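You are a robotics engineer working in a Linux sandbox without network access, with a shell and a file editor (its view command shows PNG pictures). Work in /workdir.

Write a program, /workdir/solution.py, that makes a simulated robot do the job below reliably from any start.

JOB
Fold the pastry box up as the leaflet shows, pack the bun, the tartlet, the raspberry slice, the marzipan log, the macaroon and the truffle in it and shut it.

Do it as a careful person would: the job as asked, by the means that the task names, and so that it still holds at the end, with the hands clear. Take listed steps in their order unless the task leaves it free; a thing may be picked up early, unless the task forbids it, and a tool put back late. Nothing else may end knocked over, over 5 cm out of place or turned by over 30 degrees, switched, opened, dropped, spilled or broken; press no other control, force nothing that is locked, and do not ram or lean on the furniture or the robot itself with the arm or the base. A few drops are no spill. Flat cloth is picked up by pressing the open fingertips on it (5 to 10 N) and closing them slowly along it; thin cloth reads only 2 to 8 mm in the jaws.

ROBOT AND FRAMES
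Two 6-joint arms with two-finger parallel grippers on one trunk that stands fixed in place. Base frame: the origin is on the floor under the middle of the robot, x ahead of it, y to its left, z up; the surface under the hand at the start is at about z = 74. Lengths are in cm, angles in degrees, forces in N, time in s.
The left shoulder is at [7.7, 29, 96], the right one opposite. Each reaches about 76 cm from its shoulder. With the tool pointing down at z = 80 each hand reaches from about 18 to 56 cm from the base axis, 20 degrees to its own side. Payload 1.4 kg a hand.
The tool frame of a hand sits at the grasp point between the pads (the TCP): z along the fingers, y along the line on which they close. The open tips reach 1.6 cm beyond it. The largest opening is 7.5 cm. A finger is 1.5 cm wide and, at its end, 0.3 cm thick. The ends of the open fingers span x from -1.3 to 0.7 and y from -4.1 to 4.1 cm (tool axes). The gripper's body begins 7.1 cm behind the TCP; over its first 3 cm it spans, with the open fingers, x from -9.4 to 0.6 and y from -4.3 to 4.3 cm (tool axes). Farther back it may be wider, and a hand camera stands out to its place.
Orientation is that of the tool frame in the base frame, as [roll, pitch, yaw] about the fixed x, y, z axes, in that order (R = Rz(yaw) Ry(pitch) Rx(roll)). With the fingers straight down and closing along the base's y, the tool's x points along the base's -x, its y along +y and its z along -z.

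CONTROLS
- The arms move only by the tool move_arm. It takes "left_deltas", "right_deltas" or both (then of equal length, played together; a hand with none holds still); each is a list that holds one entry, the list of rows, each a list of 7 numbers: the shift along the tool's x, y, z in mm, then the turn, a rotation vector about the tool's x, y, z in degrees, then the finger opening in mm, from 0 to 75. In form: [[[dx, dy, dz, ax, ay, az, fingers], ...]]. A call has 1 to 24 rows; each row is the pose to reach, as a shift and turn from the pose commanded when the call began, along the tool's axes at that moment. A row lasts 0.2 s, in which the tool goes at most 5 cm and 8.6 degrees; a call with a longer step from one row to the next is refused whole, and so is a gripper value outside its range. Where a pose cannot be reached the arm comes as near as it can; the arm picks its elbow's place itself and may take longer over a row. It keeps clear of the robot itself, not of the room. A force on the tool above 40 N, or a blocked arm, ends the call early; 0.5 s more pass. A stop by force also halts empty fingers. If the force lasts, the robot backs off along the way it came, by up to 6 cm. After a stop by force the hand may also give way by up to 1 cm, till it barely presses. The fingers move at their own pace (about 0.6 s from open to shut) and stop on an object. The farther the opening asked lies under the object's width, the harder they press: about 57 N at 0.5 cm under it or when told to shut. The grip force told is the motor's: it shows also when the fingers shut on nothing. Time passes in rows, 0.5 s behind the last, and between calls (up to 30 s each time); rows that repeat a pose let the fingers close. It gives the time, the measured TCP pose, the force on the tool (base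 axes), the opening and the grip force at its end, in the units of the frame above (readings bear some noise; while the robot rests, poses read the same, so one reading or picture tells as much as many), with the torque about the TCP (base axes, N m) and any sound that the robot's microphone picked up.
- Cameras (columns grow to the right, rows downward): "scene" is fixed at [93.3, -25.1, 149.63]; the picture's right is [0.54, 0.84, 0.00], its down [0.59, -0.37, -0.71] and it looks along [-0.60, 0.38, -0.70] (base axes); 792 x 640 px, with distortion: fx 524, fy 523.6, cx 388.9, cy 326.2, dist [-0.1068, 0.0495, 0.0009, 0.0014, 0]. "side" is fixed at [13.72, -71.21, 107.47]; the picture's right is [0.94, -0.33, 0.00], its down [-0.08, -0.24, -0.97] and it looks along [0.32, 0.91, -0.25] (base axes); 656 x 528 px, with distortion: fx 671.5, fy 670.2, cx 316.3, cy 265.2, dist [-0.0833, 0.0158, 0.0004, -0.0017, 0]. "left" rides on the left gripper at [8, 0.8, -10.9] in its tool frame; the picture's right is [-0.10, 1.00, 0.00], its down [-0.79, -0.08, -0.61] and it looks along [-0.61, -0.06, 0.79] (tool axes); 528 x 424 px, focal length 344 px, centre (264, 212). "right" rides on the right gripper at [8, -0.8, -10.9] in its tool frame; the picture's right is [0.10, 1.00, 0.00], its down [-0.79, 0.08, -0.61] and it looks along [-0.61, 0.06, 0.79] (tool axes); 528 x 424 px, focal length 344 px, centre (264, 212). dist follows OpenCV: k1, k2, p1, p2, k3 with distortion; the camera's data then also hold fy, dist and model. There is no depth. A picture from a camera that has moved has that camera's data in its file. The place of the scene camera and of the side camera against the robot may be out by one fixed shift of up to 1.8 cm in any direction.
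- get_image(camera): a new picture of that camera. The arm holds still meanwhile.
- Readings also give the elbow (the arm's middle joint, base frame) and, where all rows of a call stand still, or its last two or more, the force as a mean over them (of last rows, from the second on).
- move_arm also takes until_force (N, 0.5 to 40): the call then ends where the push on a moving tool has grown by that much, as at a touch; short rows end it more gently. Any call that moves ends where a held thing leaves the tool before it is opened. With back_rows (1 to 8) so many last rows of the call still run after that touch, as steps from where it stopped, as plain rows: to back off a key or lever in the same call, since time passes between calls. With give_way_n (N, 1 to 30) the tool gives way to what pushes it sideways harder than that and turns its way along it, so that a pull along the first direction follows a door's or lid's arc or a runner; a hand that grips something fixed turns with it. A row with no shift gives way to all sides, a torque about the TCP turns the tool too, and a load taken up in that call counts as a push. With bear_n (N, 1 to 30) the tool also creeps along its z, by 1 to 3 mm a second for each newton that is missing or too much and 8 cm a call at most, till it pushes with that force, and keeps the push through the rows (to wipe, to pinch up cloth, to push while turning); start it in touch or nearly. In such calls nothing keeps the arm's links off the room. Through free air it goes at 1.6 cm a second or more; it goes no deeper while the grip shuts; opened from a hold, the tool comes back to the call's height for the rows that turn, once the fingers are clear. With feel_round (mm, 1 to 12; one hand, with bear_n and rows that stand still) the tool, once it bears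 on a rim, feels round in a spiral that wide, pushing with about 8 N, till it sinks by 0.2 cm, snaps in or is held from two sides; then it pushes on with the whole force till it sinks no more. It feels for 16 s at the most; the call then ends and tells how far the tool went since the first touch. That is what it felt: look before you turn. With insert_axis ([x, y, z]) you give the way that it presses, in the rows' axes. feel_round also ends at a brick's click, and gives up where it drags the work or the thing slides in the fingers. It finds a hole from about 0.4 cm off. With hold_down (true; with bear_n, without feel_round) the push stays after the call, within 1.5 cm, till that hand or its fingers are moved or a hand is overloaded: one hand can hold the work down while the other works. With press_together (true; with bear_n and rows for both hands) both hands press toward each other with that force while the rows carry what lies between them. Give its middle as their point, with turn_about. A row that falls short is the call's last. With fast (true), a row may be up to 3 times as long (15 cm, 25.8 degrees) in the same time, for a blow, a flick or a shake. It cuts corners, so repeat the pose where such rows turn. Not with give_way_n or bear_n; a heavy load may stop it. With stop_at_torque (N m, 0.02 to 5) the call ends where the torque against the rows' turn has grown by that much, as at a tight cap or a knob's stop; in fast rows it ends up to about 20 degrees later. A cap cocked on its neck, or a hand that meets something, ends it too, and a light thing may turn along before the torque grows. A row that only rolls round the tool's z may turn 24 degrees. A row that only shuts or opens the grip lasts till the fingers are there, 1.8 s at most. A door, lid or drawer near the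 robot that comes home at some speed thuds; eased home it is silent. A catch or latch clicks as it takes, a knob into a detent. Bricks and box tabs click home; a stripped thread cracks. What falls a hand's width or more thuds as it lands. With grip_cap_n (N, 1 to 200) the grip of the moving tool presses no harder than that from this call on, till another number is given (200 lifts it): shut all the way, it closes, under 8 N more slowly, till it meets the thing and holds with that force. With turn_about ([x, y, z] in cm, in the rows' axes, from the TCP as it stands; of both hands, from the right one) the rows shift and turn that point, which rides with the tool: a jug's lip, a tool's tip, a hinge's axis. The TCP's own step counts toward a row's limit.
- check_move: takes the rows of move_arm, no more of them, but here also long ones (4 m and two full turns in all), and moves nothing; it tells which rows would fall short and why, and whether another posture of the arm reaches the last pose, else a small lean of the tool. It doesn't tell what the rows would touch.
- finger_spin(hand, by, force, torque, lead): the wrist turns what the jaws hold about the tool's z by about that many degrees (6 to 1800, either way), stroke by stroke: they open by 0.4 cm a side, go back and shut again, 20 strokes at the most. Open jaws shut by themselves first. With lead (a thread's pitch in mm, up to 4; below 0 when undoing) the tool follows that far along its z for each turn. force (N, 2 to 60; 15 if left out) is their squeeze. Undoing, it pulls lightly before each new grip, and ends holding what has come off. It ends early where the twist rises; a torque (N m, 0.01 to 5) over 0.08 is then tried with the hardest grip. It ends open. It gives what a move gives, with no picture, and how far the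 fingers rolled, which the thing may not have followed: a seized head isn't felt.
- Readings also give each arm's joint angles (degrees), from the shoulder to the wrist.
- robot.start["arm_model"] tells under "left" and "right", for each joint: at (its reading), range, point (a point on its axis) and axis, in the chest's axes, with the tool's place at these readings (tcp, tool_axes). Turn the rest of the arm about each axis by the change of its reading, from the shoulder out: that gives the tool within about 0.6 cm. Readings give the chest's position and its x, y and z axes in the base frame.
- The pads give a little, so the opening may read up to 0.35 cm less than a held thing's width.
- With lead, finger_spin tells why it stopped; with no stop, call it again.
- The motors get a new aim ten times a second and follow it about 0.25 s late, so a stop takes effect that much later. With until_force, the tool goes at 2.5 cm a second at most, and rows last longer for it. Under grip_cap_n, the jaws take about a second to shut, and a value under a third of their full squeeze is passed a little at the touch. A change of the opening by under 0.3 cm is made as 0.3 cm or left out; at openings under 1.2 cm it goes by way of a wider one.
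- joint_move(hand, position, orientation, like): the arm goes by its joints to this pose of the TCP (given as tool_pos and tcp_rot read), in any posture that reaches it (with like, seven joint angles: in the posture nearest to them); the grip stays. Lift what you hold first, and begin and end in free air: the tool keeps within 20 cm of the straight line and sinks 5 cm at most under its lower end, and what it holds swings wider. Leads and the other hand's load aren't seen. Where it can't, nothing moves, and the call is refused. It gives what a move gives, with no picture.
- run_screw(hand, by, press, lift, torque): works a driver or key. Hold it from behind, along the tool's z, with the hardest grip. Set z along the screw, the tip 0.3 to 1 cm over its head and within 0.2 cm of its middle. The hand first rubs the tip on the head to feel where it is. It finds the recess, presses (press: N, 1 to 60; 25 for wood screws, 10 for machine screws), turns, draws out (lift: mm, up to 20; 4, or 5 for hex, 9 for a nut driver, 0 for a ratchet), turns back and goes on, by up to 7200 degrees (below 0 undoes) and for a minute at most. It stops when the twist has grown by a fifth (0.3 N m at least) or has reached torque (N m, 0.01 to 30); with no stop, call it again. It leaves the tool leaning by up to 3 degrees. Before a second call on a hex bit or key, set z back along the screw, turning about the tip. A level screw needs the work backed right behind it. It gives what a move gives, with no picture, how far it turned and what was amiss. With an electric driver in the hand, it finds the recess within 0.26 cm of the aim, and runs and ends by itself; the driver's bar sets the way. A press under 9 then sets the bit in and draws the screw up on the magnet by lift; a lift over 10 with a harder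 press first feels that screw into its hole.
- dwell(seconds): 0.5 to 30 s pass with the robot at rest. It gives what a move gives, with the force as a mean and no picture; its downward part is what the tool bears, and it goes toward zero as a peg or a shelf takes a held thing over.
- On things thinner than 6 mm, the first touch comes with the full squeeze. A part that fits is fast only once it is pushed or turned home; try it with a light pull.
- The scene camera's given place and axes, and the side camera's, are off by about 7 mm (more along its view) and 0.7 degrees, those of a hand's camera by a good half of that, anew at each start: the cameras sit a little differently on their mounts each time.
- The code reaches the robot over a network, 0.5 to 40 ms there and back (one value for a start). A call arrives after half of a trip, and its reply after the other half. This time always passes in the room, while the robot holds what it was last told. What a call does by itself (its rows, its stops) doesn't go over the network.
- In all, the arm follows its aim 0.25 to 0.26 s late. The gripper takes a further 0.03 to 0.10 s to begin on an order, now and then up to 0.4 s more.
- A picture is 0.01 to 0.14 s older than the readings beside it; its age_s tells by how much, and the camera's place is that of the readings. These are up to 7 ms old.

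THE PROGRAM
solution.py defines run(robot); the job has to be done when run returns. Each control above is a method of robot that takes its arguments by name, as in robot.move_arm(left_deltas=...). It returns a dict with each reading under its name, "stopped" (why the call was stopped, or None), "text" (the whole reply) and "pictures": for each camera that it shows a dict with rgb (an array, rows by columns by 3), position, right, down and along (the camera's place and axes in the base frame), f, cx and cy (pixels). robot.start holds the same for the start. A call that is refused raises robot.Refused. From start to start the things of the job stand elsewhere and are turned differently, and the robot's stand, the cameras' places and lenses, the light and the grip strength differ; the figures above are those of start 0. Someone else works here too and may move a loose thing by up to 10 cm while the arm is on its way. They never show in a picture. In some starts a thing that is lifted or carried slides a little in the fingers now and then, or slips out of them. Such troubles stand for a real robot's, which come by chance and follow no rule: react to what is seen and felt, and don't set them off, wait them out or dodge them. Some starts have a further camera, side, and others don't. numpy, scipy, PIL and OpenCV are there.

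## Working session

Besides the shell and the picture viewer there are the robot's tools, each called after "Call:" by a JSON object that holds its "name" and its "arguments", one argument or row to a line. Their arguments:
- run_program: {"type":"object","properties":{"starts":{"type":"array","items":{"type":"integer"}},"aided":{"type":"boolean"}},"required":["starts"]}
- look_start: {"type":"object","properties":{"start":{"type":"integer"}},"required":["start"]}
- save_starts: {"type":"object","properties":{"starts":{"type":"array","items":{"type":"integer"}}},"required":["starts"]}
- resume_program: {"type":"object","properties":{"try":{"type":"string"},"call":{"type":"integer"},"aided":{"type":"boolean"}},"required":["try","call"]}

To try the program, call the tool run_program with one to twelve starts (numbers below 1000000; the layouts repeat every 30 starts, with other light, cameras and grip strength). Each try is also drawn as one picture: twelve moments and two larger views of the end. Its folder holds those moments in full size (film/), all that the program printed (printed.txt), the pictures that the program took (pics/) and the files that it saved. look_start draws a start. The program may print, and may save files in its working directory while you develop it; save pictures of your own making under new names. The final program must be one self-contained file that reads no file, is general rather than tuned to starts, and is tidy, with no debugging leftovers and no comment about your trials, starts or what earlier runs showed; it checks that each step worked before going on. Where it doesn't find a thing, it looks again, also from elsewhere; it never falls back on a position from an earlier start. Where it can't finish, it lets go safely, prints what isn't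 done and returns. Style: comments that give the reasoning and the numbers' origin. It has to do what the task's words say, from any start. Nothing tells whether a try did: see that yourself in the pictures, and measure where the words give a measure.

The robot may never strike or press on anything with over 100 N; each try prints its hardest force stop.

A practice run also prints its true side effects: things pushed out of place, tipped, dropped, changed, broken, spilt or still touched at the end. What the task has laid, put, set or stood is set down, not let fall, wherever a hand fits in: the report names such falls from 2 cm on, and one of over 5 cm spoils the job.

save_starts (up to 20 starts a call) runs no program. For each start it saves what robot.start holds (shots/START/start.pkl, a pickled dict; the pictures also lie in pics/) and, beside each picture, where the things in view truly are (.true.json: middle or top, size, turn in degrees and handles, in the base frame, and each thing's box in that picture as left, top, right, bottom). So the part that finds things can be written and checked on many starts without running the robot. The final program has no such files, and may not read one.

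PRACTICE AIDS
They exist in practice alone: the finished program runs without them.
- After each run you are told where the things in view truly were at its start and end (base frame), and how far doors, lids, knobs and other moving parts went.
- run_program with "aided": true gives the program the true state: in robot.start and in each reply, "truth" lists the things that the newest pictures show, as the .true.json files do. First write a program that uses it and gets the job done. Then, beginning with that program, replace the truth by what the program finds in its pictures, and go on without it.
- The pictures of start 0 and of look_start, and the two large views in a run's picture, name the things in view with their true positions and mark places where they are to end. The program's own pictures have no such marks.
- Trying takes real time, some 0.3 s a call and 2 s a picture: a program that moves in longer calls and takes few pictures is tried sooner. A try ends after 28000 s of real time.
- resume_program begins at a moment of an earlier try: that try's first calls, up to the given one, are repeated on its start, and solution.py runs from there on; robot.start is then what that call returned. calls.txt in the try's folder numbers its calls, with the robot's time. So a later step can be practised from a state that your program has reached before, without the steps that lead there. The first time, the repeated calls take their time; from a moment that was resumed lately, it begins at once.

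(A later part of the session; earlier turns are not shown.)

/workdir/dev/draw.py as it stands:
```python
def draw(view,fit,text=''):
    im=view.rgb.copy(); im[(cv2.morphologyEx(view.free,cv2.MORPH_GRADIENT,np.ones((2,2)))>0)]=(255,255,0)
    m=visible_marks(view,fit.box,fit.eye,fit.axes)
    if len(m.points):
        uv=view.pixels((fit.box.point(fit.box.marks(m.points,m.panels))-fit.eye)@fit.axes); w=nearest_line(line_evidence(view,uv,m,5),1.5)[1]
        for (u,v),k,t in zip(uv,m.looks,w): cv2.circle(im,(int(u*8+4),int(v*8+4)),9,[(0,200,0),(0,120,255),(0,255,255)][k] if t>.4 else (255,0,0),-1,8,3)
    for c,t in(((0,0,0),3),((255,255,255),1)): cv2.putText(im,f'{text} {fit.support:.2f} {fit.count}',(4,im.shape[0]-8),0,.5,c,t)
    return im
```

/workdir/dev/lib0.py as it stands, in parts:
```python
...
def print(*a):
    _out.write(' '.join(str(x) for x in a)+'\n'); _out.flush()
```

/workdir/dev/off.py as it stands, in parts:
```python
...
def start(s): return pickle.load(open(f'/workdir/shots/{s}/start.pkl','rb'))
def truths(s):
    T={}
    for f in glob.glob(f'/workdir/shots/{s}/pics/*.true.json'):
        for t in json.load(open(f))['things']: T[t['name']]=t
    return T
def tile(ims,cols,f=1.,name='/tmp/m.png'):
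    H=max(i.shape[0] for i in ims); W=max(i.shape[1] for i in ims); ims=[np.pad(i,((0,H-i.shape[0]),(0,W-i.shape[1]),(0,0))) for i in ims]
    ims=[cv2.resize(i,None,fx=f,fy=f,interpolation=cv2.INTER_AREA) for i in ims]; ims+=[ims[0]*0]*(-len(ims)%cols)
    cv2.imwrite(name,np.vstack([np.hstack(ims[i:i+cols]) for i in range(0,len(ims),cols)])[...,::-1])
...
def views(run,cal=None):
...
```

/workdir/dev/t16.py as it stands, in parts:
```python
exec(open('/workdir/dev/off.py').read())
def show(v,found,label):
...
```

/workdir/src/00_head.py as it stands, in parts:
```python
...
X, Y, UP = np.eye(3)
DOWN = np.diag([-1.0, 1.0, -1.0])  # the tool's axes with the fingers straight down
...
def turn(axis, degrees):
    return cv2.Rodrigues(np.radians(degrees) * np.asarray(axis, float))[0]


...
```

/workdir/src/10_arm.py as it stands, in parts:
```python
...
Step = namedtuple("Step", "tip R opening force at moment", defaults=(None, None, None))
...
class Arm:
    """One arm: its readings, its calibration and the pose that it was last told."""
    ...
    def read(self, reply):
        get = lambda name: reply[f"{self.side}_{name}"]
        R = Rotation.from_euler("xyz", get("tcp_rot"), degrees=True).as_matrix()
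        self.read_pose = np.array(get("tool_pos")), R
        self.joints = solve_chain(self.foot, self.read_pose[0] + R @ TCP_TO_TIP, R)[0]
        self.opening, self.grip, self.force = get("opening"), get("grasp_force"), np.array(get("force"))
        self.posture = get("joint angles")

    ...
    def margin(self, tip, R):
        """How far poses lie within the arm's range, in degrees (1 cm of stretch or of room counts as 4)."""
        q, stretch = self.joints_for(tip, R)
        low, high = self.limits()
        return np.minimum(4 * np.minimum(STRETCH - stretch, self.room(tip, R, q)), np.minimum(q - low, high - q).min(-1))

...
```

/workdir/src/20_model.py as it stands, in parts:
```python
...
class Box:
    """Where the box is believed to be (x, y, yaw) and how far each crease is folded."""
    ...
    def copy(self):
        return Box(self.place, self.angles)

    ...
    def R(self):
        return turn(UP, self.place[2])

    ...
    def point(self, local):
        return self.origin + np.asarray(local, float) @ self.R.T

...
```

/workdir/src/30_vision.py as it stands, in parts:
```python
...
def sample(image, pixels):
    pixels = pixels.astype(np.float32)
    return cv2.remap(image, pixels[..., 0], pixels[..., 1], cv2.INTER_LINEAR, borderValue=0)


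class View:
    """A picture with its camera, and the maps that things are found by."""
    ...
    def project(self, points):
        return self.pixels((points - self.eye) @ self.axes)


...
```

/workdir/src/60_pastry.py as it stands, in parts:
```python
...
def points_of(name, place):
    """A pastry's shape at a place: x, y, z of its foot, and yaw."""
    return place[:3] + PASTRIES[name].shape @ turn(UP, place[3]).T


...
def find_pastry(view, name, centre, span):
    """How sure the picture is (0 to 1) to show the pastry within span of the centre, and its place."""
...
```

```bash
cd /workdir; cat dev/off.py dev/xlib.py dev/build.py dev/x3.py dev/ed.py; sed -n '/^def lid_needs/,$p' src/55_fold.py; cat src/40_calibrate.py | sed -n 1,32p
```

```text
# offline: real modules + helpers
import sys,glob,json,pickle,time,os
exec(''.join(open(f).read() for f in sorted(glob.glob('/workdir/src/*.py'))))
np.set_printoptions(precision=2, suppress=True, linewidth=170)
if os.path.exists('/tmp/m.png'): os.remove('/tmp/m.png')
def start(s): return pickle.load(open(f'/workdir/shots/{s}/start.pkl','rb'))
def truths(s):
    T={}
    for f in glob.glob(f'/workdir/shots/{s}/pics/*.true.json'):
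        for t in json.load(open(f))['things']: T[t['name']]=t
    return T
def tile(ims,cols,f=1.,name='/tmp/m.png'):
    H=max(i.shape[0] for i in ims); W=max(i.shape[1] for i in ims); ims=[np.pad(i,((0,H-i.shape[0]),(0,W-i.shape[1]),(0,0))) for i in ims]
    ims=[cv2.resize(i,None,fx=f,fy=f,interpolation=cv2.INTER_AREA) for i in ims]; ims+=[ims[0]*0]*(-len(ims)%cols)
    cv2.imwrite(name,np.vstack([np.hstack(ims[i:i+cols]) for i in range(0,len(ims),cols)])[...,::-1])
exec(open('/workdir/dev/draw.py').read())
def load(run): return pickle.load(open(glob.glob(f'/workdir/runs/{run}*')[0]+'/log.pkl','rb'))
def tbox(T):
    t=T['pastry box']; b=Box((*t['centre'][:2],t['yaw']))
    for n in NAMES[1:]: b.angles[n]=T.get('pastry box '+n,{}).get('now',0.)
    return b
def views(run,cal=None):
    "yield n,camera,view,true box,arm"
    log=load(run); s=int(glob.glob(f'/workdir/runs/{run}*')[0].split('start')[-1])%30; st=start(s); A={h:Arm(h,st) for h in('left','right')}
    for n,name,k,rep,state,T in log:
        if name=='get_image':
            c=k['camera']; arm=A.get(c)
            if arm: arm.calibration=(state['cal'] if cal is None else log[cal][4]['cal'])[c=='right']
            if n==log[0][0]: continue
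            yield n,c,View(rep['pictures'][c],arm,[a for a in A.values() if a is not arm]),(tbox(T) if 'pastry box' in T else None),arm
        elif 'left_tool_pos' in rep:
            for a in A.values(): a.read(rep)
# tracing of the real program
def _trace(owner,name,after=None,before=None):
    f=owner[name] if isinstance(owner,dict) else getattr(owner,name)
    def g(*a,**k):
        if before: before(*a,**k)
        try: out=f(*a,**k)
        except Trouble as e:
            if before: say('>> Trouble in',name,str(e)[:110])
            raise
        if after: after(out,*a,**k)
        return out
    if isinstance(owner,dict): owner[name]=g
    else: setattr(owner,name,g)
def _short(a): return ' '.join((f'H{x.point[0]:.0f},{x.point[1]:.0f}f{x.flip}' if isinstance(x,Hinge) else f'{x:.0f}' if isinstance(x,float) else x.side if isinstance(x,Arm) else str(x)) for x in a)
for _n in('pinch_up','overfold','flatten','fold_ear','hold_down','scoop_hook','lift_front','raise_front','lock_front','lift_lid','raise_back','shut_lid'):
    _trace(globals(),_n,before=lambda job,*a,_n=_n,**k: say('>>',job.robot.n,_n,_short(a)))
def _looked(out,job,*g):
    r=job.robot; names=[n for x in g for n in x[-1]]; f=job.last
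    if 'pastry box' not in r.T: return say('>>',r.n,'look',job.box.place,*[f'{SHORT[n]}={job.box.angles[n]:.0f}' for n in names],f's{f.support:.2f}')
    b=r.box(); e=job.box.place-b.place; e[2]=wrap(e[2])
    say('>>',r.n,'look @%.1f,%.1f,%.0f err %.1f,%.1f,%.1f'%(*job.box.place,*e),*[f'{SHORT[n]}={job.box.angles[n]:.0f}/{b.angles[n]:.0f}' for n in NAMES[1:] if n in names or abs(job.box.angles[n]-b.angles[n])>6],f's{f.support:.2f}')
    if 'wall top' in names and len(names)==1: b.angles['wall top']+=b.angles['inner wall']
    if TRUE_ANGLES: job.box.angles.update({n:b.angles[n] for n in names})
_trace(Job,'look',after=_looked)
_trace(Job,'slide',before=lambda job,h,a,path: say('>>',job.robot.n,'slide',_short([h]),path[-1].round(0),len(path)))
_trace(globals(),'plan_slide',after=lambda out,*a: say('>> plan %.2f'%out[0]))
_trace(globals(),'comfort',after=lambda out,g,b,p,n: len(p)==1 and out[0][0]<.55 and say('>> comfort %.2f'%out[0][0]))
_trace(Job,'calibrate',after=lambda out,job,arm,d: say('>>',job.robot.n,'cal',arm.side,out,arm.calibration[:9].round(1)))
_trace(globals(),'solve_calibration',after=lambda out,arm,s,*a: say('>> mis',out[2].round(1)))
_trace(Job,'approach',before=lambda *a: None)
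def _bear(out,job):
    r=job.robot
    if 'pastry box' in r.T: r.offset=job.box.place-r.box().place; r.offset[2]=wrap(r.offset[2])
    say('>> bearings',job.box.place,r.offset,'edge',job.ground.edge)
_trace(Job,'get_bearings',after=_bear)
TRUE_ANGLES=False
STAGES=dict(bearings=lambda j:j.get_bearings(),sides=lambda j:j.fold_sides(),rcal=lambda j:j.calibrate_right(),ears=lambda j:j.fold_ears(),hook=lambda j:j.crease_hook(),front=lambda j:j.fold_front(),
  wings=lambda j:[j.fold_flap(n,86) for n in('left lid wing','right lid wing')],flap=lambda j:j.fold_flap('lid flap',74),back=lambda j:j.fold_back(),shut=lambda j:j.shut())
def stages(job,a,b):
    k=list(STAGES)
    for n in k[k.index(a):k.index(b)+1]: STAGES[n](job); job.robot.mark(n)
import sys,glob,pickle,base64
src=''.join(open(f).read() for f in sorted(glob.glob('/workdir/src/*.py')))
res=None
if len(sys.argv)>2:
    d=glob.glob(f'/workdir/runs/{sys.argv[2]}*')[0]; M=pickle.load(open(d+'/marks.pkl','rb'))
    if sys.argv[3].isdigit():
        n=int(sys.argv[3]); D=pickle.loads(max([m for m in M.values() if m[0]<=n],key=lambda m:m[0])[1]); log=pickle.load(open(d+'/log.pkl','rb'))
        st=[e for e in log if e[0]==n+1][0][4]; D['T']=[e for e in log if e[0]==n][0][5]; D['box']=(st['place'],st['angles']); D['arms']=st.get('arms') or [dict(calibration=c,sure=False) for c in st['cal']]; b=pickle.dumps(D)
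    else: n,b=M[sys.argv[3]]
    res=(n,base64.b64encode(b).decode()); print('resume',d.split('/')[-1],n)
code=src+open('/workdir/dev/wrap.py').read()+open('/workdir/dev/xlib.py').read()+f'\nRESUME={res!r}\n'+open(f'/workdir/dev/{sys.argv[1]}.py').read()
compile(code,'s','exec'); open('/workdir/solution.py','w').write(code)
def main(job): stages(job,'bearings','shut')
def sub(f,a,b):
    s=open(f).read(); assert s.count(a)==1,(f,a,s.count(a)); open(f,'w').write(s.replace(a,b))
def between(f,a,b,new):
    s=open(f).read(); i=s.index(a); j=s.index(b,i) if b else len(s); open(f,'w').write(s[:i]+new+s[j:])
H,A,M,V,C,G,P,F,K,J=['/workdir/src/'+n+'.py' for n in '00_head 10_arm 20_model 30_vision 40_calibrate 45_ground 50_plan 55_fold 60_pastry 70_job'.split()]
def lid_needs(job):
    """What the left hand needs to lift the lid by its flap and to push it, and the right one to hold the
    base and to guide the flap in."""
    pushes = lambda skew: behind_lid(skew, 18) + [raising_step(skew, 115)] + [shutting_step(skew, a) for a in (100, 160, 192)]
    return [Need(job.left, {flip: [flap_step(flip, 0, 4, 6)] + [flap_step(flip, back, 0) for back in (0, 30, 60)] for flip in FLIPS}),
            Need(job.left, {skew: pushes(skew) for skew in (0.5, 0.4, 0.6, 0.3, 0.7)}),
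            hold_need(job.right, -2.5, -22),
            Need(job.right, {(flip, skew): [tucker_step((flip, skew), *p) for p in ((-10, 4), (-6.4, 6.9))] for skew in SKEWS for flip in FLIPS})]


def lift_lid(job, flip):
    """Lifts the lid by its flap, till it rests high enough for the fingers to go under it."""
    arm, back, at = job.left, job.box.angles["back wall"], lambda *a: flap_step(flip, *a)
    job.approach(arm, at(back, 4, 6))
    job.act(arm, [at(back, 4)] + [at(back, 0)] * 4)
    if arm.opening < 0.08:
        raise Trouble("the fingers missed the lid's flap")
    top = next((a for a in range(65, 40, -1) if job.fits(arm, at(a, 0), 1)), 40)
    job.act(arm, [at(a, 0) for a in np.linspace(back, top, 12)], 0.5)
    job.wait(5)
    job.act(arm, [at(a, 0) for a in np.linspace(top, 37, 6)] + [at(37, 4)] * 2 + [at(37, 4, 7)])
    job.box.angles["back wall"] = 20


def get_behind_lid(job, skew):
    over, *under = behind_lid(skew, job.lid())
    job.approach(job.left, over)
    job.act(job.left, under, 0.5)


def leave_lid(job, skew, angle):
    over, under, _ = behind_lid(skew, angle)
    job.act(job.left, [under._replace(tip=under.tip + Y), over._replace(tip=over.tip + Y)], 0.5)


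def raise_back(job, skew):
    start = job.lid()
    get_behind_lid(job, skew)
    job.box.angles.update({"back wall": 43, "lid": 8})
    job.act(job.left, [raising_step(skew, a) for a in np.linspace(start, 115, 14)], 0.3)
    job.wait(6)
    job.act(job.left, [raising_step(skew, a) for a in np.linspace(115, 45, 8)], 0.5)
    leave_lid(job, skew, 45)


def on_flap(angle):
    """Where the fingertips meet the lid's flap, 3 cm from its crease, when it is folded this far and the
    lid stands 20 degrees open."""
    _, y, z = 8.05 * Y + 4.8 * UP + 15.35 * backward(160) + 3 * backward(160 + angle) + 0.4 * backward(70 + angle)
    return y, z


def shut_lid(job, skew, way):
    """The left hand pushes the lid over, which trails it by 5 degrees.  The right one stops the box from
    sliding, and then holds the flap in while its edge comes down past the front wall."""
    left, right = job.left, job.right
    pushing, tucker = lambda *angles: [shutting_step(skew, a) for a in angles], lambda *point: tucker_step(way, *point)
    job.approach(right, tucker(-10.5, 4.5))
    job.act(right, [tucker(-8.6, 3.8)], 0.15)
    start = job.lid()
    get_behind_lid(job, skew)
    job.box.angles.update({"back wall": 52, "lid": 52})   # where it springs back to if it isn't held
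    job.act(left, pushing(*np.linspace(start, 156, 18)), 0.25)
    job.act(left, pushing(160, 164), 0.15)
    job.act(right, [tucker(-11.5, 5), tucker(-11.5, 9.5)], 0.3)
    job.act(right, [tucker(*on_flap(a)) for a in range(35, 126, 15)], 0.15)
    job.act(left, pushing(*np.linspace(164, 175, 8)), 0.3,
            along=[job.box.step(tucker(*point)) for point in np.linspace(on_flap(125), (-6.3, 5.7), 8)])
    # A flap that stands on the wall holds the hand 1.2 cm up; pushing on would bend it out.
    if (left.pose()[0] - job.box.step(*pushing(175)).tip)[2] > 0.95:
        job.act(left, pushing(168, 156), 0.15)
        job.act(right, [tucker(-14, 6)])
        job.act(left, pushing(*np.linspace(156, 100, 10)), 0.3)
        return job.act(left, [push_step(skew, 100, 9, 50, 4), push_step(skew, 100, 21, 50, 4)], 0.4)
    job.act(left, pushing(179), 0.15)
    job.act(right, [tucker(-9.5, 6.5)], 0.15)
    job.act(left, pushing(185, 192), 0.15)
    job.wait(8)
    job.act(left, pushing(185, 178), 0.15)
    job.act(right, [tucker(-14, 9)])
    job.act(left, [push_step(skew, 178, 9, 60, 5)], 0.15)


# ------------------------------------------------------------------------------------- calibration

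# The joints read up to 5 degrees off, which puts the fingertips 2 cm out.  The flat blank is a good
# target: each picture of it tells where the camera truly was, and a few postures tell the offsets.
REPEAT = np.repeat([0.07, 0.2], 3)      # cm and degrees that the joints' play leaves unexplained


def solve_calibration(arm, sights, place, doubt):
    """The calibration and the blank's place (known within `doubt`) that best explain the sights,
    each of which is a view and its fit.  Also gives each sight's misfit in standard deviations."""
    spread = np.r_[CALIBRATION_SPREAD, doubt]
    weights = [np.linalg.cholesky(np.linalg.inv(np.linalg.inv(fit.information + 1e-3 * np.eye(6))
                                                + np.diag(REPEAT ** 2))).T for _, fit in sights]

    def misfits(x):
        box, rows = Box(place + x[15:]), []
        for (view, fit), weight in zip(sights, weights):
            eye, axes = arm.camera(view.joints, x[:15])
            R = fit.box.R @ box.R.T
            eye, axes = fit.box.origin + R @ (eye - box.origin), R @ axes
            shift = eye - fit.eye + 16 * (axes - fit.axes)[:, 2]
            rows.append(weight @ np.r_[shift, turn_vector(axes @ fit.axes.T)])
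        return np.array(rows)

    x, trust = np.r_[arm.calibration, 0, 0, 0], np.ones(len(sights))
    for round_ in range(6):
        r = misfits(x)
        if round_ > 1:                                    # a picture that was misread loses its say
            trust = 1 / (1 + (r ** 2).mean(1) / 6)
        J = np.array([((misfits(x + 0.01 * e) - r) * trust[:, None]).ravel() / 0.01 for e in np.eye(18)]).T
        x -= np.linalg.solve(J.T @ J + np.diag(spread ** -2.0), J.T @ (r * trust[:, None]).ravel() + x / spread ** 2)
    return x[:15], place + x[15:], np.sqrt((misfits(x) ** 2).mean(1))
```

```bash
cd /workdir; cat dev/wrap.py; sed -n 33,62p src/40_calibrate.py; ls runs | tail -30; ls runs/058*; ls runs/058*/pics | head -40; ls start0/pics; cat shots/0/pics/000_scene.true.json | head -c 1800
```

```text
# ================= dev only =================
import zlib, pickle, base64, time, traceback
np.set_printoptions(precision=2, suppress=True, linewidth=200)
_out=open('out.txt','w')
def say(*a):
    _out.write(' '.join(str(x) for x in a)+'\n'); _out.flush()
SHORT={'front wall':'F','wall top':'T','inner wall':'I','back wall':'B','lid':'L','lid flap':'LF','right side':'rS','left side':'lS','right front ear':'rFE','left front ear':'lFE','right back ear':'rBE','left back ear':'lBE','right lid wing':'rW','left lid wing':'lW'}
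class Logged:
    def __init__(s,robot,n0=0):
        s.r=robot; s.start=robot.start; s.Refused=robot.Refused; s.n=n0; s.log=[]; s.T={}; s.shown={}; s.job=None; s.marks={}; s.offset=np.zeros(3); s.verbose=True; s.sides=['left']; s.see(robot.start)
    def see(s,rep):
        t=rep.get('truth') or []
        for x in (t if isinstance(t,list) else t['things']): s.T[x['name']]=x
    def __getattr__(s,name):
        def call(**k):
            rep=getattr(s.r,name)(**k); s.n+=1; s.see(rep); j=s.job
            st=None if j is None or getattr(j,'box',None) is None else dict(place=j.box.place.copy(),angles=dict(j.box.angles),cal=[j.left.calibration.copy(),j.right.calibration.copy()],arms=[{k:getattr(a,k) for k in('calibration','aim','aim_opening','sure')} for a in(j.left,j.right)])
            s.log.append((s.n,name,k,dict(rep),st,dict(s.T)))
            if name=='move_arm': s.sides=[h for h in('left','right') if h+'_deltas' in k]
            if name not in('get_image','check_move'):
                odd=[l for l in rep['text'].split('\n') if l and not l.startswith(('t:','left_','right_','chest','left joints allow','right joints allow','stops so far'))]
                if odd: say('   NOTE',s.n,' | '.join(odd)[:170])
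                if s.verbose and j is not None and getattr(j,'box',None) is not None:
                    pass
                    for h in getattr(s,'sides',['left']):
                        arm=getattr(j,h); arm.read(rep); s.line(arm,rep)
            return rep
        return call
    def box(s):
        t=s.T['pastry box']; b=Box(np.r_[t['centre'][:2],t['yaw']]+s.offset)
        for n in NAMES[1:]: b.angles[n]=s.T.get('pastry box '+n,{}).get('now',0.)
        return b
    def line(s,arm,rep):
        b=s.box() if 'pastry box' in s.T else s.job.box; tip,R=arm.pose(); p=(tip-b.origin)@b.R; ch=[]
        if 'pastry box' in s.T:
            for n in NAMES[1:]:
                if abs(b.angles[n]-s.shown.get(n,0))>.7: ch.append(f'{SHORT[n]}={b.angles[n]:.{int(n in("wall top","inner wall") and b.angles[n]>65)}f}'); s.shown[n]=b.angles[n]
            t=s.T['pastry box']; pl=np.r_[b.place,t['tilt']]
            if np.abs(pl-s.shown.get('pl',0)).max()>.25: ch.append('@%.1f,%.1f,%.1f t%.0f'%tuple(pl)); s.shown['pl']=pl
        z=b.R.T@R[:,2]; f=b.R.T@np.array(rep.get(arm.side+'_mean force',arm.force))
        say(f"{s.n} {arm.side[0]} {p[0]:.1f},{p[1]:.1f},{p[2]:.2f} z{np.degrees(np.arcsin(z[0])):.0f},{np.degrees(np.arcsin(z[1])):.0f} o{arm.opening:.2f} g{arm.grip:.0f} f{f[0]:.0f},{f[1]:.0f},{f[2]:.0f}",*ch)
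    def mark(s,name):
        j=s.job; say('== MARK',name,s.n)
        s.marks[name]=(s.n,pickle.dumps(dict(T=s.T,offset=s.offset,arms=[{k:getattr(a,k) for k in('calibration','aim','aim_opening','sure')} for a in(j.left,j.right)],box=(j.box.place,j.box.angles),extra=dict(mount=j.mount,ground=zlib.compress(pickle.dumps(j.ground.__dict__)),pastries=getattr(j,'pastries',None) and {k:tuple(v) for k,v in j.pastries.items()}))))
def run(robot):
    r=Logged(robot,RESUME[0] if RESUME else 0); job=(Job if 'Job' in globals() else Body)(r); r.job=job
    if RESUME:
        d=pickle.loads(base64.b64decode(RESUME[1])); r.T={**d['T'],**r.T}; r.offset=d.get('offset',np.zeros(3))
        for a,x in zip((job.left,job.right),d['arms']): a.__dict__.update(x)
        job.box=Box(*d['box']); job.mount=d['extra']['mount']; job.ground=Ground.__new__(Ground); job.ground.__dict__.update(pickle.loads(zlib.decompress(d['extra']['ground'])))
        r.marks['resumed']=(RESUME[0],base64.b64decode(RESUME[1]))
    try: main(job)
    except GiveUp as e: say('!! GiveUp',e)
    except Exception: say('!!'+traceback.format_exc()[-900:])
    finally: say('END',r.n,r.log[-1][3].get('t') if r.log else 0); pickle.dump(r.log,open('log.pkl','wb')); pickle.dump(r.marks,open('marks.pkl','wb'))


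def sight_of_box(view, box):
    """Where the camera stood over the box."""
    return fit_box([view], box, play=(1.2, 3), roam=0.01, blurs=FAR_BLURS)


def sighting(arm, target, azimuth, lean, distance, tilt=0):
    """The pose whose camera looks that way at the target, and has it in the clear upper part of its
    picture (26 degrees off the fingers)."""
    R = turn(UP, azimuth) @ turn(X, tilt) @ turn(Y, -lean) @ DOWN
    return Step(target - R @ (distance * np.array([-sin(26), 0, cos(26)]) + arm.camera_place), R, 0)


def calibration_steps(arm, box, count=9):
    """Poses that look at the box and are as unlike in their joint angles as may be, in a short round."""
    steps = [sighting(arm, box.point(-3 * Y), *choice)
             for choice in grid(np.arange(0, 360, 15), (-24, -12, 0, 12), (27, 32), (-28, -14, 0, 14, 28))]
    steps = [step for step in steps if arm.margin(step.tip, step.R) > 6 and hand_points(arm, step)[:, 2].min() > TABLE + 9.5]
    if len(steps) < count:
        return []
    q = np.array([arm.joints_for(step.tip, step.R)[0] for step in steps]) * [1, 1, 1, 1, 1.5, 0.5]
    chosen = [np.linalg.norm(q - q.mean(0), axis=1).argmin()]
    while len(chosen) < count:
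        chosen.append(np.linalg.norm(q[:, None] - q[chosen], axis=2).min(1).argmax())
    return [steps[k] for k in sorted(chosen, key=lambda k: q[k, 5])]


060_start14
060_start22
060_start26
060_start3
060_start7
061_start14
061_start22
061_start26
061_start7
062_start14
062_start22
062_start26
062_start7
063_start22
064_start22
065_start14
065_start22
065_start26
065_start7
066_start13
066_start14
066_start22
066_start26
066_start3
066_start7
067_start13
068_start13
069_start13
070_start13
071_start14
calls.txt
checks.pkl
film
film.png
log.pkl
marks.pkl
out.txt
pics
printed.txt
solution.py
569_scene.json
569_scene.png
572_right.json
572_right.png
576_right.json
576_right.png
579_right.json
579_right.png
583_right.json
583_right.png
586_right.json
586_right.png
590_right.json
590_right.png
593_right.json
593_right.png
597_right.json
597_right.png
601_right.json
601_right.png
605_right.json
605_right.png
609_right.json
609_right.png
613_right.json
613_right.png
616_right.json
616_right.png
620_right.json
620_right.png
623_right.json
623_right.png
627_right.json
627_right.png
630_right.json
630_right.png
634_right.json
634_right.png
637_right.json
637_right.png
000_left.json
000_left.png
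000_right.json
000_right.png
000_scene.json
000_scene.png
000_side.json
000_side.png
{"time_s": 0.0, "things": [{"name": "pastry box", "centre": [32.1, 24.5, 74.1], "size": [18.3, 16.3, 0.3], "yaw": -8.0, "tilt": 0, "foot_top_z": [74.0, 74.3], "box": [378, 289, 488, 368]}, {"name": "bun", "centre": [49.1, -23.4, 75.8], "size": [5.0, 5.0, 2.0], "yaw": 162.0, "tilt": 0, "foot_top_z": [74.8, 76.8], "box": [227, 485, 260, 517]}, {"name": "pastry box inside", "top": [32.1, 24.6, 74.3], "size": [15.6, 12.6], "yaw": -8.0}, {"name": "tartlet", "centre": [40.0, -20.3, 75.6], "size": [5.0, 5.0, 1.6], "yaw": 162.0, "tilt": 0, "foot_top_z": [74.8, 76.4], "box": [224, 433, 255, 462]}, {"name": "raspberry slice", "centre": [51.8, -15.3, 75.7], "size": [5.4, 3.2, 1.8], "yaw": 162.0, "tilt": 0, "foot_top_z": [74.8, 76.6], "box": [285, 469, 311, 509]}, {"name": "marzipan log", "centre": [42.7, -12.3, 75.9], "size": [5.4, 2.6, 2.2], "yaw": 162.0, "tilt": 0, "foot_top_z": [74.8, 77.0], "box": [281, 421, 301, 456]}, {"name": "macaroon", "centre": [54.5, -7.2, 75.9], "size": [3.8, 3.8, 2.2], "yaw": 162.0, "tilt": 0, "foot_top_z": [74.8, 77.0], "box": [340, 466, 363, 490]}, {"name": "truffle", "centre": [45.4, -4.2, 75.9], "size": [3.3, 3.3, 2.2], "yaw": 162.0, "tilt": 0, "foot_top_z": [74.8, 77.0], "box": [331, 418, 350, 437]}, {"name": "pastry box front wall", "centre": [30.7, 14.0, 74.1], "moves": "turns", "axis": [-0.99, 0.14, 0.0], "pivot": [31.0, 16.4, 74.1], "now": -0.0, "shut_open": [90.0, 0.0], "box": [356, 310, 416, 377]}, {"name": "pastry box wall top", "centre": [30.3, 11.3, 74.1], "moves": "turns", "axis": [-0.99, 0.14, 0.0], "pivot": [30.4, 11.6, 74.1], "now": -0.0, "shut_open": [90.0, 0.0], "box": [355, 317, 392, 377]}, {"name": "pastry box inner wall", "centre": [30.0, 8.6, 74.1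], "handles": [[29.8, 7.1, 74.1]], "moves": "turns", "axis": [-0.99, 0.14, 0.0], "
```

```bash
cd /workdir; cat > dev/t17.py <<'E'
exec(open('/workdir/dev/off.py').read())
fs=sorted(glob.glob('/workdir/runs/058*/pics/*_right.png'))
ims=[cv2.imread(f)[...,::-1].copy() for f in fs]
for im,f in zip(ims,fs): cv2.putText(im,f.split('/')[-1][:3],(5,18),0,.6,(255,0,0),2)
tile(ims[:16],4,.75)
E
python dev/t17.py
```

```text
(no output)
```

View /tmp/m.png

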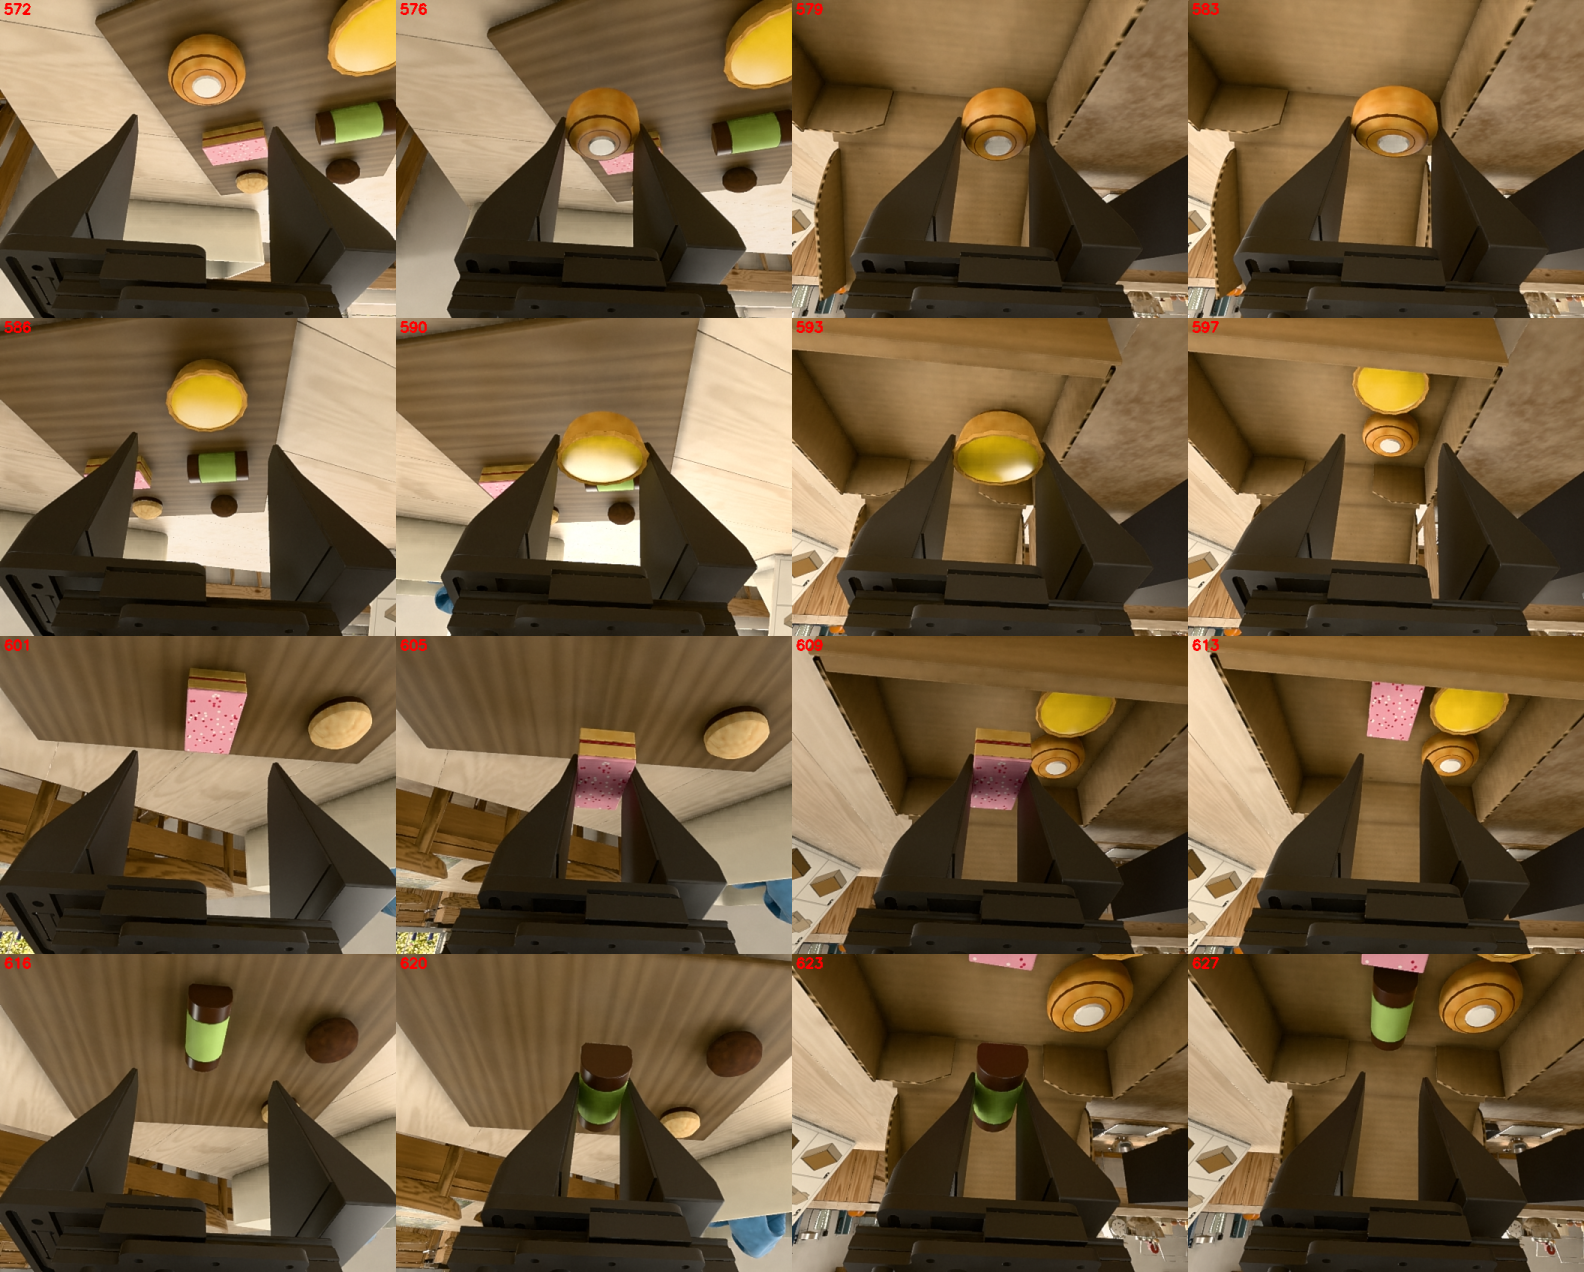

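```bash
cd /workdir; cat > dev/t18.py <<'E'
exec(open('/workdir/dev/off.py').read())
ims=[]
for s,n in ((11,'marzipan log'),(0,'marzipan log'),(12,'marzipan log'),(5,'macaroon'),(12,'macaroon'),(0,'macaroon')):
    st=start(s); A=[Arm(h,st) for h in('left','right')]; v=View(st['pictures']['right'],A[1],A[:1]); T=truths(s); t=np.array(T[n]['centre'])
    q,p=find_pastry(v,n,t,3); u,w=np.int32(v.project(t)); im=v.rgb.copy()
    if q:
        h=cv2.convexHull(np.float32(v.project(points_of(n,p)))); cv2.polylines(im,[np.int32(h*8)],True,(0,255,255),1,cv2.LINE_AA,3)
        P_=PASTRIES[n]; R=turn(UP,p[3]); sk=sample(v.colours,v.project(p[:3]+P_.skin@R.T)[None])[0]; rg=np.median(sample(v.colours,v.project(p[:3]+P_.ring@R.T)[None])[0],0)
        print(s,n,'%.2f'%q,p,T[n]['yaw'],'ground',rg,'skin',np.median(sk-rg,0), (sk-rg)[[0,1,2,15,16,17]].ravel() if 'log' in n else '')
    else: print(s,n,'none')
    im=np.pad(im,((60,60),(60,60),(0,0)))[w:w+120,u:u+120]; ims.append(cv2.resize(im,None,fx=3,fy=3))
tile(ims,3)
for n,c,v,b,arm in views('058'):
    if c=='right' and n in (597,613,627,637):
        for loc in ((0,0,.15),(4,0,.15),(5,5,.15),(0,5,.15),(-4,0,.15)):
            uv=v.project(b.point(loc)); print(n,loc,sample(v.colours,uv[None,None])[0,0]-[0,*BOARD_COLOUR[1:]],end=' | ')
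        print()
    if c=='right' and n in (586,601,616): print(n,'board',np.median(v.colours[20:60,100:200].reshape(-1,3),0))
E
python dev/t18.py
```

```text
11 marzipan log 0.31 [ 30.61 -25.82  74.76 121.16] 140.0 ground [4.07 0.19 0.5 ] skin [ 0.76 -0.4   0.11] [-0.74  0.36  0.56  0.35 -0.11 -0.43 -1.11  0.26  1.05 -0.   -0.03 -0.04  0.27 -0.03 -0.41 -0.77  0.38  0.6 ]
0 marzipan log 0.67 [ 43.7  -12.89  75.   161.04] 162.0 ground [4.06 0.16 0.34] skin [ 0.56 -0.39  0.23] [ 0.32 -0.08 -0.36 -0.72  0.34  0.24 -0.82  0.36  0.31 -0.12  0.09 -0.23 -0.82  0.39  0.44 -0.37  0.11 -0.15]
12 marzipan log 0.44 [30.28 -9.06 74.7  -7.29] 166.0 ground [4.28 0.21 0.29] skin [ 0.4  -0.42  0.26] [-1.22  0.24  0.86 -0.74  0.24  0.05 -0.79  0.4   0.33 -0.38  0.12 -0.19 -0.76  0.41  0.3  -0.09  0.12 -0.25]
5 macaroon 0.21 [ 35.79 -18.71  75.06   0.  ] -64.0 ground [3.64 0.28 0.72] skin [ 1.21 -0.12 -0.31] 
12 macaroon 0.02 [39.17 -4.7  74.64  0.  ] 166.0 ground [4.63 0.14 0.17] skin [-0.28  0.05  0.12] 
0 macaroon none
```

View /tmp/m.png

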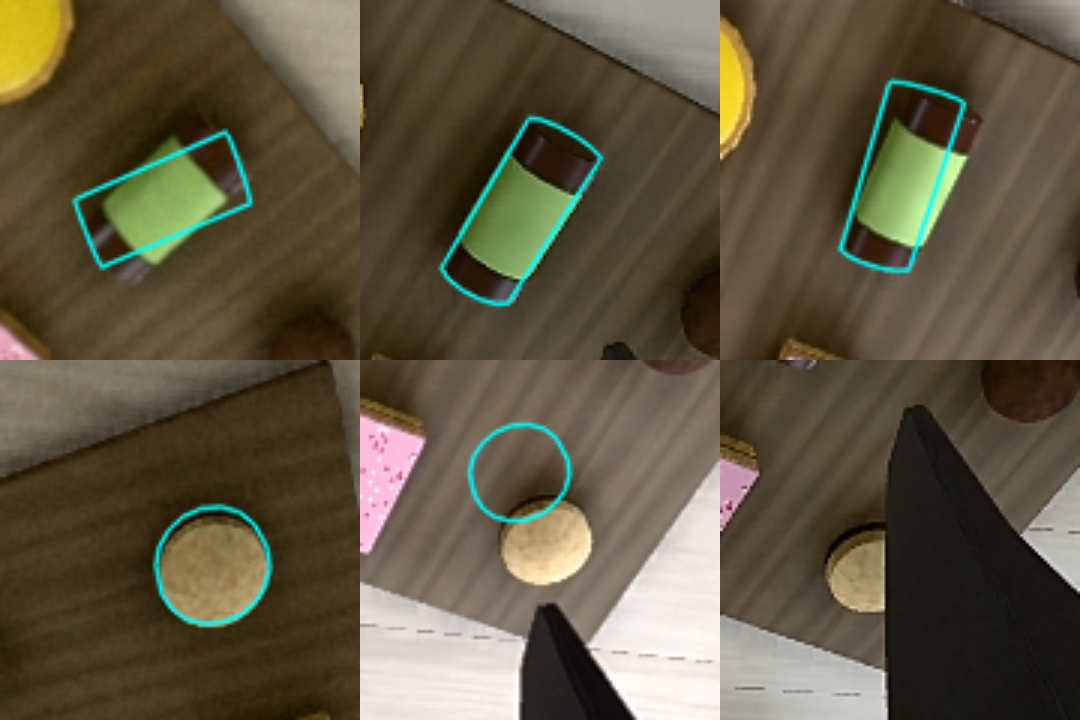

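```bash
cd /workdir; cat > dev/t19.py <<'E'
exec(open('/workdir/dev/off.py').read())
def grip_step(place, heading, lean, opening, up=0):
    R = turn(UP, heading) @ turn(Y, -lean) @ DOWN
    return Step(place[:3] + (1 + up) * UP + R @ [0.15, 0, 0.45], R, opening)
arm=Arm('right',start(0))
for s in range(30):
    T=truths(s); out=[]
    for n in PASTRIES:
        if n not in T: out.append(n[:3]+' ?'); continue
        c=np.r_[T[n]['centre'][:2],74.8]; y=T[n]['yaw']; best={}
        for lean in range(0,41,5):
            best[lean]=max(min(arm.margin(*grip_step(c,h,lean,0,u)[:2]) for u in (0,5)) for h in ([y,y+180] if n in LONG else range(0,360,10)))
        ok=[l for l in best if best[l]>4]
        if not (20 in ok and 30 in ok): out.append(f'{n[:3]} r{np.hypot(*(c-arm.foot)[:2]):.0f} '+(f'{ok[0]}-{ok[-1]}' if ok else 'NONE %.0f'%max(best.values())))
    print(s,*out,sep=' | ')
for pl in ((37,22,0),(37,22,-30),(35,20,0),(35,20,-20),(33,16,-10),(40,20,-30)):
    b=Box(pl); print(pl,[[int(min(arm.margin(*grip_step(b.point((*PASTRIES[n].slot,.15)),pl[2]+90,l,0,u)[:2]) for u in (0,6.5))) for l in (15,22,30,35)] for n in('bun','macaroon')])
E
python dev/t19.py
```

```text
0
1 | bun r56 25-40 | ras r58 30-40 | mac r61 35-40
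2
3 | tar r56 25-40
4 | bun r59 30-40
5
6
7 | tar r57 25-40
8
9 | ras r24 0-0
10
11 | tar r18 0-0 | mar r24 0-10
12 | mar r32 0-5
13 | ras r55 40-40 | mar r53 35-40 | mac r63 40-40 | tru r61 35-40
14 | ras r32 NONE 3
15 | bun r63 40-40 | tar r57 25-40 | ras r57 30-40
16
17
18 | bun r18 NONE 2 | tar r17 NONE -7
19
20
21
22
23
24 | ras r53 NONE 2 | mar r52 NONE 0 | mac r61 35-40 | tru r61 35-40
25
26
27 | ras r57 30-40 | mac r63 40-40 | tru r57 25-40
28 | bun r65 40-40 | tar r61 35-40 | ras r57 40-40 | mar r53 25-40
29 | ras r28 NONE -4 | mac r22 0-40
(37, 22, 0) [[-28, -17, -4, 3], [-47, -36, -24, -17]]
(37, 22, -30) [[-37, -25, -10, -2], [-38, -25, -11, -2]]
(35, 20, 0) [[-17, -6, 6, 14], [-36, -25, -13, -6]]
(35, 20, -20) [[-23, -11, 2, 11], [-30, -18, -4, 3]]
(33, 16, -10) [[-3, 8, 16, 16], [-16, -4, 8, 16]]
(40, 20, -30) [[-36, -23, -9, 0], [-39, -26, -12, -4]]
```

```bash
cd /workdir; grep -l "Ground(" dev/*.py; ls -t dev/*.py | head -30; for f in $(grep -l "Ground(" dev/*.py | head -3); do echo "## $f"; head -c 1500 $f; done; sed -n '/^def hold_need/,/^def /p;/^def tucker_step/,/^def /p;/^FREE_GRIP/p;/^SKEWS/p;/^FLIPS/p' src/55_fold.py
```

```text
dev/t6.py
dev/t7.py
dev/t8.py
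dev/t19.py
dev/t18.py
dev/t17.py
dev/t16.py
dev/t14.py
dev/t15.py
dev/x7.py
dev/ed.py
dev/t13.py
dev/cals.py
dev/t9.py
dev/x8.py
dev/latch.py
dev/wrap.py
dev/build.py
dev/sum.py
dev/x3.py
dev/xlib.py
dev/t10.py
dev/t12.py
dev/t11.py
dev/looks.py
dev/lk.py
dev/lag.py
dev/fr.py
dev/t7.py
dev/x6.py
dev/pinches.py
dev/t8.py
dev/old_xlib.py
## dev/t6.py
exec(open('/workdir/dev/off.py').read())
ims=[]
def pic(V,box,text):
    g=Ground(V,box); cells=grid(g.XS,g.YS,[TABLE]).reshape(len(g.XS),len(g.YS),3)
    im=sample(V[-1].rgb,V[-1].project(cells)).copy(); o=g.room[0]<0; im[o]=im[o]*.55+np.array([0,0,110]); o=g.room[1]<0; im[o]=im[o]*.7+np.array([70,0,0]); im[g.board,1]=160; im[np.argmin(abs(g.XS-g.edge))]=255
    im=cv2.resize(im[::-1,::-1],None,fx=1.25,fy=1.25); cv2.putText(im,f'{text} {g.edge:.0f}',(3,18),0,.6,(255,0,0),2); return im
for s in sys.argv[1:]:
    if '_' in s:
        V=[v for n,c,v,b,arm in views(s,cal=-1) if c=='scene']; b=Box(load(s)[-1][4]['place'])
    else:
        st=start(int(s)); V=[View(st['pictures']['scene'],None,[Arm(h,st) for h in('left','right')])]; T=truths(int(s)); b=Box((*T['pastry box']['centre'][:2],T['pastry box']['yaw']))
    f=find_box(V[-1:],b,4,6,1,play=(.01,.01)); t=time.time(); ims.append(pic(V,f.box,s))
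print(time.time()-t)
tile(ims,6)
## dev/t7.py
# planner dry run over all layouts
exec(open('/workdir/dev/off.py').read())
class Rb: pass
for s in sys.argv[1:]:
    st=start(int(s)); rb=Rb(); rb.start=st; job=Job(rb); V=[View(st['pictures']['scene'],None,[job.left,job.right])]; T=truths(int(s)); b=Box((*T['pastry box']['centre'][:2],T['pastry box']['yaw']))
    f=sight_of_box(V[0],b); V[0].eye,V[0].axes=f.eye,f.axes; job.box=b; job.ground=Ground(V,b); out=[]; t=time.time(); g=job.ground
    P=np.array([T[k]['centre'][:2] for k in('bun','tartlet','raspberry slice','marzipan log','macaroon','truffle') if k in T]); 
    if 'pastry board' in T: c=np.array(T['pastry board']['centre'][:2]); yaw=T['pastry board']['yaw']
    else: c=P.mean(0); yaw=T[[k for k in('raspberry slice','marzipan log') if k in T][0]]['yaw']
    q=(grid(g.XS,g.YS)-c)@turn(UP,yaw)[:2,:2]; board=((abs(q[:,0])<10)&(abs(q[:,1])<13.5)).reshape(g.board.shape); by=g.distance(board)<8
    free=((g.room[0]>0)|by)&~board; g.room=[g.distance(~k)-g.distance(k) for k in(free,free|by)]; bd=Ground.__new__(Ground); bd.edge=0; bd.room=[g.distance(board)-g.distance(~board),g.room[1]+99]
    def slide(h,a,path):
        room=box_comfort(job.ground,job.box,path)[0].min()*1.5; m=margins(job.left,h.gripping(a,0,2.5),path).min()
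        rb=box_comfort(bd,job.box,path)[0].min()*1.5; job.box.place=path[-1]; out.append('>%.0f,%.0f,%.0f'%tuple(path[-1])+(f'(room {room:.1f} board {rb:.1f})' if room<.5 else '')+(f'(m {m:.0f})' if m<2 else ''))
    job.slide=slide
    def go(tag,needs## dev/t8.py
exec(open('/workdir/dev/off.py').read())
class Rb: pass
for s in sys.argv[1:]:
    st=start(int(s)); rb=Rb(); rb.start=st; job=Job(rb); V=[View(st['pictures']['scene'],None,[job.left,job.right])]; T=truths(int(s)); b=Box((*T['pastry box']['centre'][:2],T['pastry box']['yaw']))
    f=sight_of_blank(V[0],b,False); V[0].eye,V[0].axes=f.eye,f.axes; job.box=b; job.ground=g=Ground(V,b); P=b.place[None]
    print(s,b.place.round(0),'edge',g.edge,'box',[round(float(x[0]),1) for x in box_comfort(g,b,P)])
    for n in ("left side","right side"):
        for h,steps in job.flap_need(n,0).ways.items():
            print('  ',n[0],h.flip,'m',[int(margins(job.left,t,P)[0]) for t in steps],'r',[round(float(g.room_for(P,hand_points(job.left,t))[0]),1) for t in steps],'p',[round(float((P[:,0]+(yaw_turns(P[:,2])@t.at)[:,0]-g.edge)[0]),1) for t in steps if t.force is not None and t.force[2]<-5])
FREE_GRIP = 200                  # the cap that lifts the cap
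FLIPS = (1, -1)                  # the two ways round in which a hand can close across a line
SKEWS = (0, 12, 22, 30)          # leaning about the closing line adds to the reach
def hold_need(arm, *spot):
    return Need(arm, {(flip, skew, *spot): [hovering(holding(flip, skew, *spot, 0)), holding(flip, skew, *spot, 17)]
                      for skew in SKEWS for flip in FLIPS})


def hold_down(job, arm, way):
def tucker_step(way, y, z):
    return Hinge((0, 0, 0), (0, -1, 0), *way).step(-y, z, -45, 0)


def lid_needs(job):
```

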